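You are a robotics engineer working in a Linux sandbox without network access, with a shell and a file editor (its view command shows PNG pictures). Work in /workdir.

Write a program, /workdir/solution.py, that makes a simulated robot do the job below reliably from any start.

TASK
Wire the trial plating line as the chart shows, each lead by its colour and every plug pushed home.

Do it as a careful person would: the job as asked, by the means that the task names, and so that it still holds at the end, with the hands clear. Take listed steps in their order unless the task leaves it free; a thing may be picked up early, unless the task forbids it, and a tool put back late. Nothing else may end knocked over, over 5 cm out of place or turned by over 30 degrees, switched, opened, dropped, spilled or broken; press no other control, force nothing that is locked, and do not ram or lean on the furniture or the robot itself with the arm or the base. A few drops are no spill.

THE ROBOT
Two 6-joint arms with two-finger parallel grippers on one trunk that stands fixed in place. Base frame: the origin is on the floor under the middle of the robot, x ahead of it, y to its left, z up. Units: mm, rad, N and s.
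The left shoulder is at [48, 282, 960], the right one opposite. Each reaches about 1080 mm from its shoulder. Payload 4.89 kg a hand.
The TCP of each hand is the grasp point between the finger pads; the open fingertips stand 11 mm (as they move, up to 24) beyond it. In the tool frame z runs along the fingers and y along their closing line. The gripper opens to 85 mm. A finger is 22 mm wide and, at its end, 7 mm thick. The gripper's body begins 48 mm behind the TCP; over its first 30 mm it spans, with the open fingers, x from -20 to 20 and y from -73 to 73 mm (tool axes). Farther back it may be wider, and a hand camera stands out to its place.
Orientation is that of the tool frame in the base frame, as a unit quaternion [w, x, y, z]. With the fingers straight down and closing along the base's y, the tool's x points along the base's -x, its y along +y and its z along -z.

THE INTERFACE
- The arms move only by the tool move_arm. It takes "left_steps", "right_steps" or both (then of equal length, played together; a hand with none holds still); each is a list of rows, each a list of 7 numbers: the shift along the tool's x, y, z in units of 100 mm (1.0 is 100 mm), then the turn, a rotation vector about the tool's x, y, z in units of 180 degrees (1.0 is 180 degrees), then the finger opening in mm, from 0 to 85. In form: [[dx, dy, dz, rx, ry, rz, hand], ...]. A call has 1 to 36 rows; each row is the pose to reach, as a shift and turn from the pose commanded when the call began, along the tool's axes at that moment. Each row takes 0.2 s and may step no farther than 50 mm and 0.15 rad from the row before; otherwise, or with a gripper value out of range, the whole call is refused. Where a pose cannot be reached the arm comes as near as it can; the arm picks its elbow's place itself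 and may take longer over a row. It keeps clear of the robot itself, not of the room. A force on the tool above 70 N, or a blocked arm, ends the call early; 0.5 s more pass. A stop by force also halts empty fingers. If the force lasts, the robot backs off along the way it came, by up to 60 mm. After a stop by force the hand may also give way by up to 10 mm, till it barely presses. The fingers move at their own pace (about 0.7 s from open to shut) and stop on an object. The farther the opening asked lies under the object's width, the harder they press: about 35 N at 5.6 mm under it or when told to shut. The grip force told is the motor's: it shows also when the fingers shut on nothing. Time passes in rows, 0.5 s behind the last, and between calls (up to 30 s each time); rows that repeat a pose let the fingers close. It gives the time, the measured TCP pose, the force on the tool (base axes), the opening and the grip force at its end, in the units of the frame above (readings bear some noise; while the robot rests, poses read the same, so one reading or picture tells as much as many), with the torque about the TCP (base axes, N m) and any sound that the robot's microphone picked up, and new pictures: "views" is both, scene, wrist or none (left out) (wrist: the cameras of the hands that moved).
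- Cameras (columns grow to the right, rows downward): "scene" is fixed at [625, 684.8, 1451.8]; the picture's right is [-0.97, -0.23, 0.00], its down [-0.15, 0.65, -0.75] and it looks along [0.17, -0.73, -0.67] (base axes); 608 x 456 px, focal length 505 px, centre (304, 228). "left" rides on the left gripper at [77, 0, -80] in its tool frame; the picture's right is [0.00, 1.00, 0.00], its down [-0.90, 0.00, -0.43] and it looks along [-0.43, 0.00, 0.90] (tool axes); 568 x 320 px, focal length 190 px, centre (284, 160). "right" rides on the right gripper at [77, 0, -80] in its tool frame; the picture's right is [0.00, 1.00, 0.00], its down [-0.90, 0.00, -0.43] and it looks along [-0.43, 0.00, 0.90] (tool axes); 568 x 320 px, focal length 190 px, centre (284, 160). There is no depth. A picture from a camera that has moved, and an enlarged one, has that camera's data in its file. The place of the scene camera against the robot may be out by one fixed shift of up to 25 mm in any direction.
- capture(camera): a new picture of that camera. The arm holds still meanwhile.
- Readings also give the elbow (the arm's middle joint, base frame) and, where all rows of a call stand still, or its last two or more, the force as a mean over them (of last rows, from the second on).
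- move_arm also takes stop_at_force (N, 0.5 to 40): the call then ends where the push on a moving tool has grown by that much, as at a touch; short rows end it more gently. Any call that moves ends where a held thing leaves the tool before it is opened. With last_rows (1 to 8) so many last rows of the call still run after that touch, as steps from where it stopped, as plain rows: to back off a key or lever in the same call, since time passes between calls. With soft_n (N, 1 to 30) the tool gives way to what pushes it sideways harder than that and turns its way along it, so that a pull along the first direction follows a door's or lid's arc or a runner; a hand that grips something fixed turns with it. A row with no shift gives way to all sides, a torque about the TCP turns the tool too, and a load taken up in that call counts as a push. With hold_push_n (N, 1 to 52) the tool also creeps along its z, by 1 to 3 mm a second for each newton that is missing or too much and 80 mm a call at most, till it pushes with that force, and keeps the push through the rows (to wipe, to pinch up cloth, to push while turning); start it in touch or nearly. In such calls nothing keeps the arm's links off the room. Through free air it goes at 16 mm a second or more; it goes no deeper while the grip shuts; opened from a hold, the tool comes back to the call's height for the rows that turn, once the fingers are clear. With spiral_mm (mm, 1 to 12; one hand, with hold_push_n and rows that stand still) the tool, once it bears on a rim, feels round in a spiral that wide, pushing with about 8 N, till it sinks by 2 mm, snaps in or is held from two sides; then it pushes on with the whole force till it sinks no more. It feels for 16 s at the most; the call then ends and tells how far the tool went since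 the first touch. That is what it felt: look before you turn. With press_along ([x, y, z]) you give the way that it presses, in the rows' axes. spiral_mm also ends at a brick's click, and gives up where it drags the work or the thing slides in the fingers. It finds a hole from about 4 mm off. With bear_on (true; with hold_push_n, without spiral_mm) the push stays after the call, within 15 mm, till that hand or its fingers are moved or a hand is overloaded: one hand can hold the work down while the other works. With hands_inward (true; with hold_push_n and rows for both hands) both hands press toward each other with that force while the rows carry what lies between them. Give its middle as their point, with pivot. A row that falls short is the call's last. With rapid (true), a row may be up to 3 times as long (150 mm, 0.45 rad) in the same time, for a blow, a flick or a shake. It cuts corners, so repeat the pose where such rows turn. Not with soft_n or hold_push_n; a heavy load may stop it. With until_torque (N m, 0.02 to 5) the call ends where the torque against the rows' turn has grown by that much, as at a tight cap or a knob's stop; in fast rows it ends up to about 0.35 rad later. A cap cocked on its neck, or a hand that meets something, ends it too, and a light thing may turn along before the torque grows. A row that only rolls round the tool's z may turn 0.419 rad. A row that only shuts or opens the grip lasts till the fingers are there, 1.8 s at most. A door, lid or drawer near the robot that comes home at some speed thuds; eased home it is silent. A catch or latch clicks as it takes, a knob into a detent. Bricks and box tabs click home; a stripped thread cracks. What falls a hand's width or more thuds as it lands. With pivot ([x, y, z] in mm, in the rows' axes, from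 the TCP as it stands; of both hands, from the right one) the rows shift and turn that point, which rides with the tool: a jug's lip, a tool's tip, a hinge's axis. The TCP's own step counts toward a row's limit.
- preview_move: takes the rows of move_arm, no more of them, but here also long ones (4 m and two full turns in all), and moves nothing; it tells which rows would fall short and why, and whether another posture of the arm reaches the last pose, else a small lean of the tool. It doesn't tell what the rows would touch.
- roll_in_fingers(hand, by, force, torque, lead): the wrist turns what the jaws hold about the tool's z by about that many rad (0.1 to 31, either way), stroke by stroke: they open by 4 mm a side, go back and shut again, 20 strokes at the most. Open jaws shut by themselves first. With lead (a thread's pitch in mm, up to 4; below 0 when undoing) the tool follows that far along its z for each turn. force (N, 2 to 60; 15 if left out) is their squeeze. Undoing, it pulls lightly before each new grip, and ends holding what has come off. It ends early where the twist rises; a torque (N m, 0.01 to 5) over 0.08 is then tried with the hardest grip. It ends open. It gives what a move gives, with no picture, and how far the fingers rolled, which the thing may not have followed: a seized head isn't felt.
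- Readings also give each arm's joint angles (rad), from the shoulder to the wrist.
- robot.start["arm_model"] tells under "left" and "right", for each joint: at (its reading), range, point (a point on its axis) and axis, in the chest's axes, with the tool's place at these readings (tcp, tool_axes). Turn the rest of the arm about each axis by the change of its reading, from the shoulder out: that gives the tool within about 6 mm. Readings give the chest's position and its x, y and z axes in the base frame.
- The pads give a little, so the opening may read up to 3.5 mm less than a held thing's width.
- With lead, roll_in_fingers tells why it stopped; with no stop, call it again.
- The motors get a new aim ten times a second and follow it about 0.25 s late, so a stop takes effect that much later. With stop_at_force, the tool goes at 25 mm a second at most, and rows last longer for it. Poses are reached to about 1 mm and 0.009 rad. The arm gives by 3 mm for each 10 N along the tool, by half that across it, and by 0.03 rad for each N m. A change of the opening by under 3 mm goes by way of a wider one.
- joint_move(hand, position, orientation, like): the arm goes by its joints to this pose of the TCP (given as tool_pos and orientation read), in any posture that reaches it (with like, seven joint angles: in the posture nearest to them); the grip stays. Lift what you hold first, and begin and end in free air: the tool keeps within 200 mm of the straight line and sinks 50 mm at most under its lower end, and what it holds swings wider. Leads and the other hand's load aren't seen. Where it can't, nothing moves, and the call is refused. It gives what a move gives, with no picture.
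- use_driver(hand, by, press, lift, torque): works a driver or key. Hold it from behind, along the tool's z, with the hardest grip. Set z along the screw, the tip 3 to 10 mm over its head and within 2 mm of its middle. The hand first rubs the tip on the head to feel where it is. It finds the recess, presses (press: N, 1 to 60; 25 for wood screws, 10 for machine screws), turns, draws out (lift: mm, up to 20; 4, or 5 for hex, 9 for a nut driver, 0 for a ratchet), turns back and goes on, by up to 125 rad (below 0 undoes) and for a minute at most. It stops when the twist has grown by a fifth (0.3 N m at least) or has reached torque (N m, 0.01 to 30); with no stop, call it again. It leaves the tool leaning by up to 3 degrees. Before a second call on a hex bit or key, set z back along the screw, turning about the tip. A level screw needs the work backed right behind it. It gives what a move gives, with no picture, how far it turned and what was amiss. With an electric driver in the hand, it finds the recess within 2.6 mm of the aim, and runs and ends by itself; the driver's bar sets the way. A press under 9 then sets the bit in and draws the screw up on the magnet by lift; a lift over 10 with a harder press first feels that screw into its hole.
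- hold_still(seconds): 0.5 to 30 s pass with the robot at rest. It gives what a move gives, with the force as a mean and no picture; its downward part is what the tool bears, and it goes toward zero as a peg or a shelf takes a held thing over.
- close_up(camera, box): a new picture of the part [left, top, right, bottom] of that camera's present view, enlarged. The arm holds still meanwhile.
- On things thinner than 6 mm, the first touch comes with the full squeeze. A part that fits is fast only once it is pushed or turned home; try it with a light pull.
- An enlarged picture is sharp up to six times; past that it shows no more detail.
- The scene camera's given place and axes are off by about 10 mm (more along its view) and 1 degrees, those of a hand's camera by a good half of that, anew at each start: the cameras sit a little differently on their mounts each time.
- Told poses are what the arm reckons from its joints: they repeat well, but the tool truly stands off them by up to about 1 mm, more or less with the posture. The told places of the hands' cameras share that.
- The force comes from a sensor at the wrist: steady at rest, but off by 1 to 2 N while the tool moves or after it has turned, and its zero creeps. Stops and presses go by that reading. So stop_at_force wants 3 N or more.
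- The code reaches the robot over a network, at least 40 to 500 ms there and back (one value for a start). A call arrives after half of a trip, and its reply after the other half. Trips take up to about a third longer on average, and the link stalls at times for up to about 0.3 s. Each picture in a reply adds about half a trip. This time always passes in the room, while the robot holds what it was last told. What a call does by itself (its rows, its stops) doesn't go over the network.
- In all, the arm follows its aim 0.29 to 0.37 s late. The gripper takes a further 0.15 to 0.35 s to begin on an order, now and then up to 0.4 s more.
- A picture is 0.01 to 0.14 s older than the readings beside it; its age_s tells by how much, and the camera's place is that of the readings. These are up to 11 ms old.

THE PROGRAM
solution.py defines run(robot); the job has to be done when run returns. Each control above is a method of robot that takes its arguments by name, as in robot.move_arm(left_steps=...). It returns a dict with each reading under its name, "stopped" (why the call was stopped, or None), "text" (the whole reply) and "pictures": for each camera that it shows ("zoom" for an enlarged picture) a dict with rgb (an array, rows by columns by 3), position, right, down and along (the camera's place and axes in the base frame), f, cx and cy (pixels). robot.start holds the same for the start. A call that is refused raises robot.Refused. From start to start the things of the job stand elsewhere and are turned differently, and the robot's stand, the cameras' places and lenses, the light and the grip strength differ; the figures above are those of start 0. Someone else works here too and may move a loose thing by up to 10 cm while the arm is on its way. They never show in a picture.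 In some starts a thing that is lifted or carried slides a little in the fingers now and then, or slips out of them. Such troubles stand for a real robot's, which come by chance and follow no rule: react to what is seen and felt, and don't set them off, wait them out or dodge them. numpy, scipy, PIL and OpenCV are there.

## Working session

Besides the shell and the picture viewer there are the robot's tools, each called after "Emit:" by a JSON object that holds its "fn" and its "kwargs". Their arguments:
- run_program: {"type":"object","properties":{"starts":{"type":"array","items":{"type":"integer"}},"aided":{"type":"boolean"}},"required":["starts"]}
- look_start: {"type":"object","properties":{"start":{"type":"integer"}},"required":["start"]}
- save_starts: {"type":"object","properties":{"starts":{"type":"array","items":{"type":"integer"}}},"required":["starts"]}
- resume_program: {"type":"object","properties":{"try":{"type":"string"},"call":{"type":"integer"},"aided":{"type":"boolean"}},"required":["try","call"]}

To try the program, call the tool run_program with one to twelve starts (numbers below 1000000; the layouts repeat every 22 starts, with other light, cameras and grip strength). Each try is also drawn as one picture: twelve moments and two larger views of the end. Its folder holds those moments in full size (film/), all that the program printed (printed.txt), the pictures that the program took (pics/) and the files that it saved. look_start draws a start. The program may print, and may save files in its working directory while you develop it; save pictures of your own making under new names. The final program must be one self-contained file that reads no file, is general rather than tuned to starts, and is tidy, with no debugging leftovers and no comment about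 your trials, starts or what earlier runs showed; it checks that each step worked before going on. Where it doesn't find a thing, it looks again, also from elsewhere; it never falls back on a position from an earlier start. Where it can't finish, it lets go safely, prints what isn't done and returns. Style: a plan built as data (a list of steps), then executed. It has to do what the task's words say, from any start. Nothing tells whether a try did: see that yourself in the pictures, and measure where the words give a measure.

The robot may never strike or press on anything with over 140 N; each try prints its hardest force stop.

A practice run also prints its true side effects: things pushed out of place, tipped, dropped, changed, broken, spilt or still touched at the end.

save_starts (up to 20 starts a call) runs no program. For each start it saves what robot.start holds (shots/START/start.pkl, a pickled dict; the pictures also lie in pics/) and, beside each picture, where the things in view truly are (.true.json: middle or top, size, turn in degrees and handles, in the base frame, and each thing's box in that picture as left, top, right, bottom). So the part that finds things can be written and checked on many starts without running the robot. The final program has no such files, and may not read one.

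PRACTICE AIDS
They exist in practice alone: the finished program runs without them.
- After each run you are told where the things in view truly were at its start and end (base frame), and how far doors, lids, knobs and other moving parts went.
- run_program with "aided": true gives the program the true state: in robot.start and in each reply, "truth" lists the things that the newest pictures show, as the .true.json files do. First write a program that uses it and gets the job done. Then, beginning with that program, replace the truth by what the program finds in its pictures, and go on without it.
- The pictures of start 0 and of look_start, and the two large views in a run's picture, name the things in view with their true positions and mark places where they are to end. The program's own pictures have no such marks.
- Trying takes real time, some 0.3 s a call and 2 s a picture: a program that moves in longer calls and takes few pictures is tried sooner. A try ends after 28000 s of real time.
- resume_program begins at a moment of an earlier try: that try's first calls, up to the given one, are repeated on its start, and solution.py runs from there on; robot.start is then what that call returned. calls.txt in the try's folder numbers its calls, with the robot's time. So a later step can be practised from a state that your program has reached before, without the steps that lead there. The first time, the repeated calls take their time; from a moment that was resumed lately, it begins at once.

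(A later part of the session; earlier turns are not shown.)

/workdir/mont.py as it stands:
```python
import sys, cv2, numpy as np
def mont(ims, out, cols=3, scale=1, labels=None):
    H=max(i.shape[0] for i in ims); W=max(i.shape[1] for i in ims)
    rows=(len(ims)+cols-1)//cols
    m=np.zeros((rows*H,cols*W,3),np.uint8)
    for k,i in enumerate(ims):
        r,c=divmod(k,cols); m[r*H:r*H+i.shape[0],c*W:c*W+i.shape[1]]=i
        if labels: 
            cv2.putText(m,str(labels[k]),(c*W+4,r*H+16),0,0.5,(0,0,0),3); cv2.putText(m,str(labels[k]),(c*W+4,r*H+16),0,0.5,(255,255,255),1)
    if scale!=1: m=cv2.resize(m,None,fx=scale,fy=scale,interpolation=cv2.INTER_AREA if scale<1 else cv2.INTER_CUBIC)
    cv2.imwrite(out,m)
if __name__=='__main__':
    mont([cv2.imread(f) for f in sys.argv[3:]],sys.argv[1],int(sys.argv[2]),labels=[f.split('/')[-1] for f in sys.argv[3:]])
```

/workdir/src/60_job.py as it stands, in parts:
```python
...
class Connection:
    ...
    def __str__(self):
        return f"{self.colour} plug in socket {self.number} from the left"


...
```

```bash
cd /workdir && grep -v options runs/008_start1/log.txt | grep -v "survey " | sed -e 's/(array.*float32))//' -e 's/stopped in row.*measured one/STOP/' -e 's/ plug in socket//; s/ from the left//' | cut -c1-150
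```

```text
[0] look_around 0
[25] locate_sockets 0
[41] study_chart 0
[59] MAP d001_map  [905.6 -40.1 740. ] [None, None, None, None, None, None, None, None, None, None]
[59] pick_up left <green [-99. 294.   6.] yaw 25.0 pitch 0.0>
[69]  fit d002_pick <green [-97.8 296.6   6.2] yaw 26.3 pitch 0.2> 0.75
[74] touch [ 0.3 -0.3  0.8]
[79] lay_down left <green [-163.  -255.     6.5] yaw -30.0 pitch 0.0>
[103] MAP d003_map  [905.6 -40.1 740. ] [None, None, None, None, None, None, None, None, None, None]
[103] pick_up right <green [-165. -257.    6.] yaw -55.0 pitch 0.0>
[113]  fit d004_pick <green [-164.  -256.1    6.3] yaw -53.6 pitch 0.0> 0.73
[117] touch [-0.6  0.7  0.5]
[122] plug_in right green 9
[124]  fit d005_held <green [-167.3 -316.8   59.6] yaw -0.7 pitch 1.6> 0.75
[124]  held [ 1.7 -0.  -2.6] 1.31 -0.66 12.80
[130]  touch x [ 6.9  0.2 -1.4] stopped in row 6 (right hand): the force on the tool changed by as much as was asked; the commanded pose now lies on t
[136]  push STOP snap [6.8, 0.4, 0.2] [-3.2  0.5  0.9]
[136]  depth [18.7  0.8 -1.1]
[139] inspect right green 9
[141]  fit d006_measure9 <green [ -15.4 -317.1   44.7] yaw -0.6 pitch 0.2> 0.73
[149] MAP d007_map  [905.6 -40.1 740. ] [None, None, None, None, None, None, None, None, 0.2, None]
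[149] pick_up right <black [-73.  90.   6.] yaw 15.0 pitch 0.0>
[162]  fit d008_pick <black [-71.5  90.4   6.5] yaw 15.8 pitch 0.5> 0.73
[166] touch [0.4 0.2 0.7]
[171] plug_in right black 10
[176]  fit d009_held <black [-166.8 -383.5   58.8] yaw 0.4 pitch 0.8> 0.54
[176]  held [ 3.5  0.  -2.6] 1.22 0.35 12.80
[182]  touch x [ 4.8  0.3 -0.9] stopped in row 6 (right hand): the force on the tool changed by as much as was asked; the commanded pose now lies on t
[187]  push STOP snap [10.7, 0.0, 0.0] [-2.6  0.1 -1. ]
[187]  depth [19.  -0.  -0.8]
[191] inspect right black 10
[193]  fit d010_measure10 <black [ -15.6 -382.9   44.7] yaw -0.6 pitch 0.2> 0.71
[202] MAP d011_map  [905.6 -40.1 740. ] [None, None, None, None, None, None, None, None, 1.1, 0.3]
[202] pick_up left <red [-105.  -41.    6.] yaw 25.0 pitch 0.0>
[213]  fit d012_pick <red [-106.7  -41.5    6.1] yaw 24.9 pitch 0.7> 0.70
[217] touch [ 0.1 -0.3  0.9]
[222] plug_in left red 2
[226]  fit d013_held <red [-165.2  317.1   59.8] yaw 0.1 pitch 1.1> 0.78
[226]  held [ 3.8 -0.7 -2.7] 1.67 -0.07 12.80
[232]  touch x [ 9.6 -0.2 -1.4] stopped in row 5 (left hand): the force on the tool changed by as much as was asked; the commanded pose now lies on th
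[246]  push STOP snap [7.7, -0.1, -0.8] [-1.2  0.6 -0.6]
[246]  depth [20.4 -0.5 -2.1]
[249] inspect left red 2
[251]  fit d014_measure2 <red [-14.9 317.4  45.2] yaw -0.1 pitch 0.3> 0.62
[261] MAP d015_map  [905.6 -40.1 740. ] [None, 0.5, None, None, None, None, None, None, 1.1, 0.5]
[261] pick_up left <yellow [-171.   -7.    6.] yaw 0.0 pitch 0.0>
[272]  fit d016_pick <yellow [-169.2   -6.1    8.1] yaw 4.2 pitch -9.4> 0.73
[277] touch [ 0.3 -0.5  1. ]
[282] plug_in left yellow 1
[286]  fit d017_held <yellow [-164.8  373.    61.4] yaw 0.5 pitch 1.1> 0.82
[286]  held [ 4.6 -0.2 -1.7] -8.40 0.29 12.80
[292]  touch x [ 6.9 -0.1 -0.4] stopped in row 5 (left hand): the force on the tool changed by as much as was asked; the commanded pose now lies on th
[297]  push STOP snap [10.4, -0.5, 0.2] [-3.5  0.7 -1.5]
[297]  depth [21.4 -0.7 -0.5]
[300] inspect left yellow 1
[302]  fit d018_measure1 <yellow [-15.4 373.   45.1] yaw 1.4 pitch 0.1> 0.70
[311] MAP d019_map  [905.6 -40.1 740. ] [1.0, -0.4, None, None, None, None, None, None, 0.2, 0.4]
[311] draw_cable left pose[-146.2  162.7   24. ] [ 20.8 118.2   0. ]
[325] touch [-0.3 -0.   0.5]
[328]  pinch 3.20
[343] MAP d020_map  [905.6 -40.1 740. ] [1.1, 0.0, None, None, None, None, None, None, 1.0, 0.7]
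[343] pick_up right <green [-124.   55.    6.] yaw 95.0 pitch 0.0>
[355]  fit d021_pick <green [-125.1   54.1    6.9] yaw 97.0 pitch 0.9> 0.62
[360] touch [-0.1 -0.4  0.5]
[365] plug_in right green 8
[369]  fit d022_held <green [-167.7 -218.    59.4] yaw -0.0 pitch 2.0> 0.77
[369]  held [ 2.7  0.4 -2. ] 2.85 0.23 12.80
[374]  touch x [ 5.2  0.2 -0.8] stopped in row 6 (right hand): the force on the tool changed by as much as was asked; the commanded pose now lies on t
[379]  push STOP snap [11.0, -0.2, 0.3] [-2.9 -1.2 -0.6]
[379]  depth [19.4  0.1 -0.6]
[383] inspect right green 8
[385]  fit d023_measure8 <green [ -15.5 -218.1   44.8] yaw 0.1 pitch 0.3> 0.68
[393] MAP d024_map  [905.6 -40.1 740. ] [0.9, -0.2, None, None, None, None, None, 0.4, 1.1, 1.0]
[393] pick_up right <black [-122.  -34.    6.] yaw 75.0 pitch 0.0>
[403]  fit d025_pick <black [-123.   -34.4    6.1] yaw 77.5 pitch 0.4> 0.75
[408] touch [1.  0.3 0.5]
[413] plug_in right black 6
[416]  fit d026_held <black [-120.3  -34.8   59.6] yaw 0.3 pitch 1.5> 0.52
[416]  held [ 4.2  0.4 -2.6] 2.13 0.80 12.80
[421]  touch x [ 4.6  0.1 -0.5] stopped in row 6 (right hand): the force on the tool changed by as much as was asked; the commanded pose now lies on t
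[427]  push STOP snap [11.7, 0.5, 0.2] [-3.1 -0.6 -1.8]
[427]  depth [20.9  0.3 -0.9]
[431] inspect right black 6
[433]  fit d027_measure6 <black [-15.6 -35.4  45.1] yaw 0.2 pitch 0.1> 0.66
[442] MAP d028_map  [905.6 -40.1 740. ] [0.7, 0.7, None, None, None, 0.7, None, 1.3, 1.1, 0.8]
[442] pick_up left <red [-99.  67.   6.] yaw -65.0 pitch 0.0>
[453]  fit d029_pick <red [-97.7  66.3   6.4] yaw -63.9 pitch 0.6> 0.76
[457] touch [ 0.7 -0.1  1.1]
[462] plug_in left red 5
[465]  fit d030_held <red [-165.    34.7   57.8] yaw -0.3 pitch 2.0> 0.73
[465]  held [ 5.  -0.2 -3.8] 2.75 -0.37 12.80
[471]  touch x [ 6.   0.2 -1.2] stopped in row 6 (left hand): the force on the tool changed by as much as was asked; the commanded pose now lies on th
[475]  push STOP None [6.6, -0.4, 0.4] [-3.3  0.7 -1.7]
[475]  depth [16.7 -0.2 -1. ]
[478] inspect left red 5
[481]  fit d031_measure5 <red [-20.6  35.3  45.2] yaw -0.1 pitch 0.3> 0.70
[481] TROUBLE the plug isn't home
[491]  fit d032_measure5 <red [-20.8  35.5  45.1] yaw 0.1 pitch -0.6> 0.59
[491] MAP d033_map  [905.6 -40.1 740. ] [0.9, 0.0, None, None, 5.8, 0.2, None, 1.2, 0.7, 0.5]
[491] push_home left red 5
[507]  push STOP snap [6.5, -0.8, 1.4] [-2.  -0.1 -0.3]
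[510] inspect left red 5
[513]  fit d034_measure5 <red [-14.8  34.9  45.2] yaw 0.1 pitch 1.3> 0.64
[522] MAP d035_map  [905.6 -40.1 740. ] [1.4, 0.9, None, None, 0.9, 1.1, None, 0.5, 1.2, 0.5]
[522] pick_up left <yellow [-138.  112.    6.] yaw -50.0 pitch 0.0>
[533]  fit d036_pick <yellow [-137.4  110.4    6.8] yaw -49.1 pitch 0.7> 0.63
[538] touch [-0.4 -0.   0.9]
[542] plug_in left yellow 3
[545] TROUBLE the left hand fell short of its place
[557] TROUBLE STOP
[566]  fit d037_measure1 <yellow [-16.5 373.4  45.1] yaw 0.2 pitch -0.5> 0.51
[566]  fit d038_measure2 <red [-17.2 317.8  45.2] yaw -0.1 pitch -0.5> 0.53
[566]  fit d039_measure5 <red [-18.8  35.   45.1] yaw -0.0 pitch -0.6> 0.56
[566] MAP d040_map  [905.6 -40.1 740. ] [1.5, 2.2, None, None, 3.8, 0.4, None, 0.7, 0.4, 0.3]
[566] push_home left red 2
[594]  push None None [1.0, 0.2, -0.4] [-6.   0.3 -1.9]
[598] inspect left red 2
[600]  fit d041_measure2 <red [-15.5 316.9  45.2] yaw 0.6 pitch -0.2> 0.66
[610]  fit d042_measure5 <red [-18.6  34.8  45.2] yaw -0.3 pitch -0.5> 0.54
[610] MAP d043_map  [905.6 -40.1 740. ] [1.0, 1.0, None, None, 3.6, 0.2, None, 0.5, 0.6, 0.8]
[610] push_home left red 5
[626]  push STOP None [5.7, 0.3, 0.5] [-2.8  1.   0.7]
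[631] inspect left red 5
[634]  fit d044_measure5 <red [-13.2  35.1  45.2] yaw -0.3 pitch 0.6> 0.57
[644] MAP d045_map  [905.6 -40.1 740. ] [1.1, 0.7, None, None, 0.3, 0.6, None, 1.0, 0.7, 0.6]
[644] pick_up left <yellow [-161.  195.    6.] yaw -20.0 pitch 0.0>
[655]  fit d046_pick <yellow [-159.   195.8    6.7] yaw -16.7 pitch 0.3> 0.76
[659] touch [-0.1  0.1  0.9]
[664] plug_in left yellow 3
[666]  fit d047_held <yellow [-165.6  222.8   58.5] yaw -0.5 pitch 2.0> 0.77
[666]  held [ 3.4 -0.1 -3.4] 2.07 -0.38 12.80
[671]  touch x [ 4.6  0.1 -0.8] stopped in row 6 (left hand): the force on the tool changed by as much as was asked; the commanded pose now lies on th
[676]  push STOP snap [15.6, 0.0, -0.7] [-3.5 -0.3 -1.1]
[676]  depth [20.7  0.3 -1. ]
[680] inspect left yellow 3
[682]  fit d048_measure3 <yellow [-15.2 223.4  45.1] yaw 0.1 pitch 0.7> 0.74
[691] MAP d049_map  [905.6 -40.1 740. ] [0.5, 0.5, 0.1, None, 0.3, -0.1, None, 0.3, 0.7, 0.5]
[691] draw_cable right pose[-208.1 -339.7   24. ] [ -27.8 -157.6    0. ]
[705] touch [ 0.2 -0.2 -0.2]
[708]  pinch 3.20
[722] MAP d050_map  [905.6 -40.1 740. ] [0.6, 0.8, 0.3, None, -0.6, 0.7, None, 0.3, 1.1, 1.0]
[722] pick_up right <blue [-131. -409.    6.] yaw 40.0 pitch 0.0>
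[733]  fit d051_pick <blue [-129.6 -407.4    6.5] yaw 39.8 pitch 0.2> 0.81
[737] touch [-0.1 -0.3  0.5]
[742] lay_down right <blue [-163.   150.     6.5] yaw 30.0 pitch 0.0>
[763] MAP d052_map  [905.6 -40.1 740. ] [0.6, 0.4, 1.3, None, -0.0, 0.5, None, 0.7, 0.7, 0.8]
[763] pick_up left <blue [-160.  151.    6.] yaw 45.0 pitch 0.0>
[773]  fit d053_pick <blue [-158.7  151.     6.2] yaw 43.7 pitch 0.3> 0.77
[778] touch [-0.1 -0.3  1.1]
[783] plug_in left blue 4
[785]  fit d054_held <blue [-166.8  157.4   59.7] yaw 0.3 pitch 0.8> 0.76
[785]  held [ 2.6  0.  -2.8] 0.98 0.52 12.80
[791]  touch x [ 9.  -0.3 -1.3] stopped in row 6 (left hand): the force on the tool changed by as much as was asked; the commanded pose now lies on th
[796]  push STOP snap [7.9, 0.4, -0.5] [-2.4  0.  -0.6]
[796]  depth [20.5  0.  -1.7]
[800] inspect left blue 4
[802]  fit d055_measure4 <blue [-15.4 157.2  45.2] yaw 0.0 pitch -0.0> 0.73
[812] MAP d056_map  [905.6 -40.1 740. ] [1.0, 0.6, 1.3, 0.3, -0.2, -0.0, None, 0.5, 0.9, 0.8]
[812] draw_cable right pose[-170.1 -159.4   24. ] [-40.   69.3   0. ]
[826] touch [0.2 0.  0.2]
[829]  pinch 2.90
[844] MAP d057_map  [905.6 -40.1 740. ] [0.7, 0.5, 0.9, 0.6, -0.0, 0.8, None, 0.6, 0.8, 0.4]
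[844] pick_up right <blue [-199. -130.    6.] yaw -75.0 pitch 0.0>
[856]  fit d058_pick <blue [-199.1 -130.8    6.5] yaw -76.3 pitch 0.2> 0.79
[861] touch [0.6 0.5 0.5]
[866] plug_in right blue 7
[869]  fit d059_held <blue [-167.9 -152.6   60.8] yaw -0.8 pitch 1.6> 0.74
[869]  held [ 2.2  0.1 -1.4] 1.69 -0.95 12.80
[874]  touch x [ 8.2  0.5 -0.8] stopped in row 6 (right hand): the force on the tool changed by as much as was asked; the commanded pose now lies on t
[880]  push STOP snap [7.8, 0.3, -0.2] [-2.2  0.9 -0.9]
[880]  depth [19.4  0.7 -0.5]
[884] inspect right blue 7
[886]  fit d060_measure7 <blue [ -15.5 -151.7   44.9] yaw -0.7 pitch -0.2> 0.78
[895] MAP d061_map  [905.6 -40.1 740. ] [0.4, 0.8, 0.0, -0.1, -0.1, 0.6, 0.9, 0.5, 0.4, 0.6]
[895] park
```

```bash
cd /workdir && cat > maps.py <<'E'
import sys,glob,cv2
from mont import mont
fs=sorted(glob.glob(f'runs/{sys.argv[1]}/d*_map.jpg'))
if len(sys.argv)>2: fs=[f for f in fs if int(sys.argv[2])<=int(f.split('/')[-1][1:4])<=int(sys.argv[3])]
n=len(fs); sc=.36 if n>8 else .55
mont([cv2.copyMakeBorder(cv2.resize(cv2.imread(f)[:,70:-70],None,fx=sc,fy=sc,interpolation=cv2.INTER_AREA),1,1,1,1,0) for f in fs],'v/a.png',3 if n>8 else 2,labels=[f.split('/')[-1][1:4] for f in fs])
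E
python3 maps.py 008_start1
```

```text
(no output)
```

View /workdir/v/a.png

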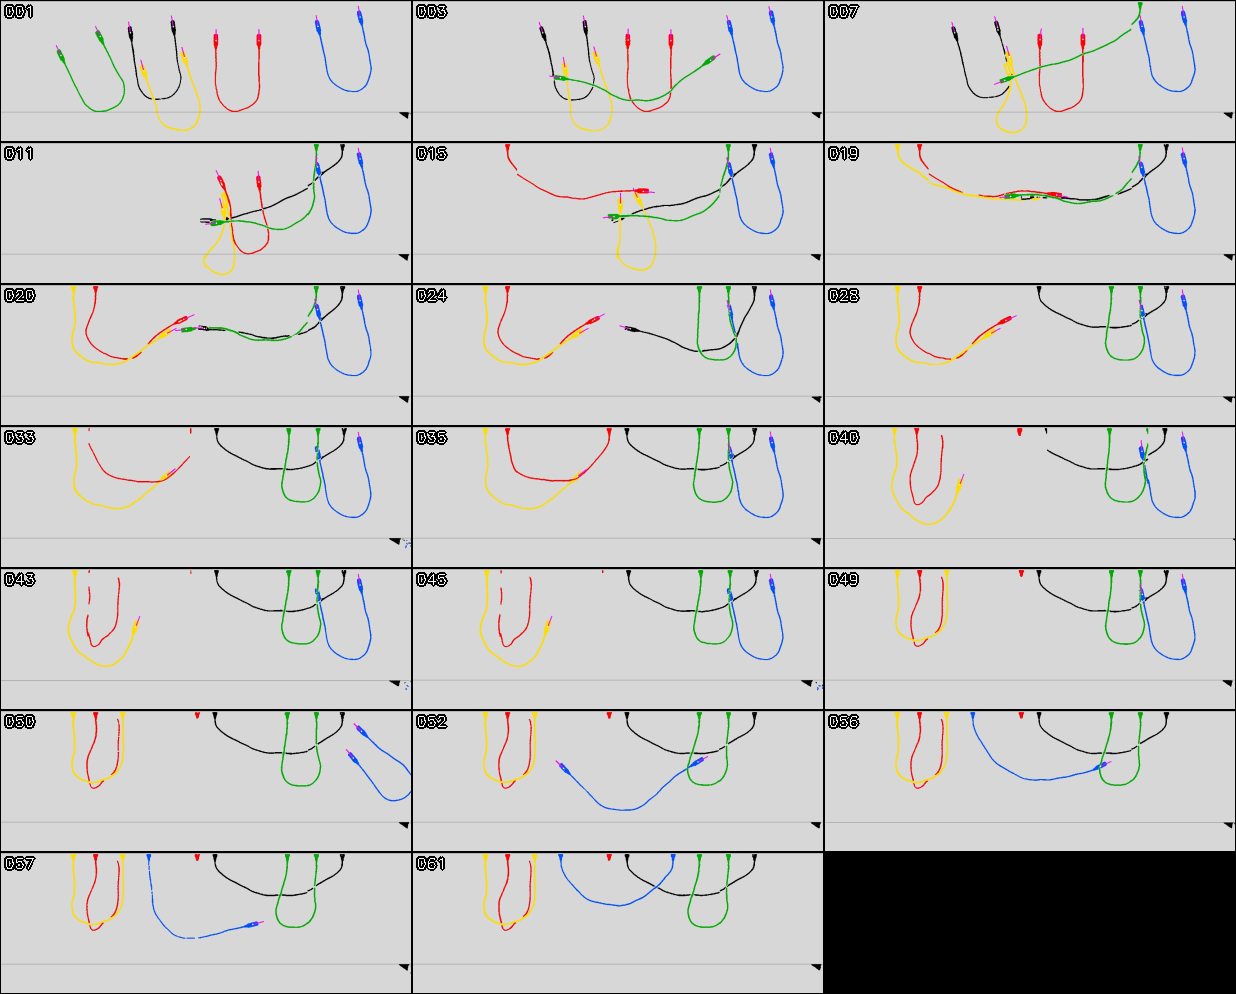

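```bash
cd /workdir && python3 - <<'E'
import cv2,glob
from mont import mont
a=cv2.imread('runs/008_start1/d036_pick.jpg')
ims=[a[:,130:450],a[:,700:1020]]+[cv2.imread(glob.glob(f'runs/008_start1/d{n}*')[0])[:,124:444] for n in ('030','026')]
mont(ims,'v/a.png',4)
E
awk '$0 ~ / 5[3-6][0-9]\./' runs/008_start1/calls.txt | cut -c1-220 | head -30; python3 maps.py 008_start0; mv v/a.png v/b.png; python3 - <<'E'
import cv2,glob
from mont import mont
a=cv2.imread('runs/008_start1/d036_pick.jpg')
ims=[a[:,130:450],a[:,700:1020]]+[cv2.imread(glob.glob(f'runs/008_start1/d{n}*')[0])[:,124:444] for n in ('030','026')]
mont(ims,'v/a.png',4)
E
grep -h " push " runs/008_*/log.txt | sed 's/^.*hand): //' | cut -c1-60 | sort | uniq -c; grep -h -B2 -A3 " push .* None \[" runs/008_start0/log.txt | sed -e 's/stopped in row.*hand): //; s/; the commanded.*measured one//' | cut -c1-170
```

```text
309 530.4 s move_arm
310 530.8 s close_up
311 533.1 s move_arm
312 533.5 s close_up
313 535.5 s move_arm
314 537.6 s move_arm
315 538.9 s move_arm
316 540.5 s move_arm
317 542.1 s move_arm
318 544.7 s move_arm
319 546.0 s move_arm
320 547.4 s move_arm
321 549.9 s move_arm
322 552.5 s move_arm
323 555.6 s move_arm
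324 557.1 s move_arm
325 560.2 s move_arm
326 560.6 s close_up
327 561.2 s close_up
328 561.8 s close_up
329 562.4 s close_up
330 565.9 s move_arm
331 566.3 s close_up
332 566.9 s close_up
333 567.5 s close_up
334 568.1 s close_up
      1 [153]  push None snap [5.6, 1.2, -0.4] [-8.4  3.3  1.2]
      1 [241]  push None None [2.7, -0.1, 0.5] [-9.5  1.2 -2.7]
      1 [594]  push None None [1.0, 0.2, -0.4] [-6.   0.3 -1.9]
     27 it sank and bears again, or is held from two sides; the comm
[210] MAP d010_map (array([-308., -621.,    6.], dtype=float32), array([ -1., 631.,   6.], dtype=float32)) [905.  -39.6 739.8] [None, None, None, None, None, None, None, 
[210] push_home right green plug in socket 9 from the left
[241]  push None None [2.7, -0.1, 0.5] [-9.5  1.2 -2.7]
[245] inspect right green plug in socket 9 from the left
[247]  fit d011_measure9 <green [ -14.8 -316.5   44.8] yaw -0.2 pitch -0.1> 0.74
[247] survey 0
--
[280]  held [ 5.2  0.3 -4.2] 4.20 -0.05 12.70
[286]  touch x [ 8.1 -0.1 -1.2] the force on the tool changed by as much as was asked; the commanded pose now lies on the row's line, as far along as the tool got None
[292]  push it sank and bears again, or is held from two sides None [8.0, -0.1, -0.9] [-1.4  0.1 -2.3]
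[292]  depth [18.8 -0.1 -2.3]
[295] inspect left blue plug in socket 4 from the left
[298]  fit d015_measure4 <blue [-19.6 156.8  45.5] yaw 0.1 pitch -0.1> 0.74
--
[367]  held [ 4.8  0.6 -2.4] 3.66 -1.03 12.70
[373]  touch x [ 9.   0.2 -0.3] the force on the tool changed by as much as was asked; the commanded pose now lies on the row's line, as far along as the tool got None
[377]  push it sank and bears again, or is held from two sides None [6.2, 0.0, 0.4] [-2.5  0.3 -0.8]
[377]  depth [16.5  0.3  0.3]
[381] inspect right blue plug in socket 7 from the left
[383]  fit d022_measure7 <blue [ -19.8 -151.2   44.5] yaw -0.5 pitch -0.3> 0.77
--
[1008]  held [ 3.9  0.9 -1.8] 2.70 0.16 12.70
[1014]  touch x [ 9.7 -0.5 -0.9] the force on the tool changed by as much as was asked; the commanded pose now lies on the row's line, as far along as the tool got None
[1025]  push it sank and bears again, or is held from two sides None [4.8, -0.4, 1.1] [-2.6 -0.2 -0.6]
[1025]  depth [17.4 -1.   0.5]
[1028] inspect right green plug in socket 8 from the left
[1030]  fit d069_measure8 <green [ -19.5 -217.7   44.7] yaw 0.2 pitch 0.2> 0.70
--
[1096]  held [ 6.6 -0.2 -4.3] 4.29 -0.03 12.70
[1102]  touch x [10.3 -0.4 -1. ] the force on the tool changed by as much as was asked; the commanded pose now lies on the row's line, as far along as the tool got None
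[1105]  push it sank and bears again, or is held from two sides None [5.7, 0.0, 0.0] [-2.  -0.4 -1.2]
[1105]  depth [16.9 -0.3 -0.9]
[1109] inspect right black plug in socket 6 from the left
[1111]  fit d078_measure6 <black [-21.  -35.   44.5] yaw 0.6 pitch -0.0> 0.73
```

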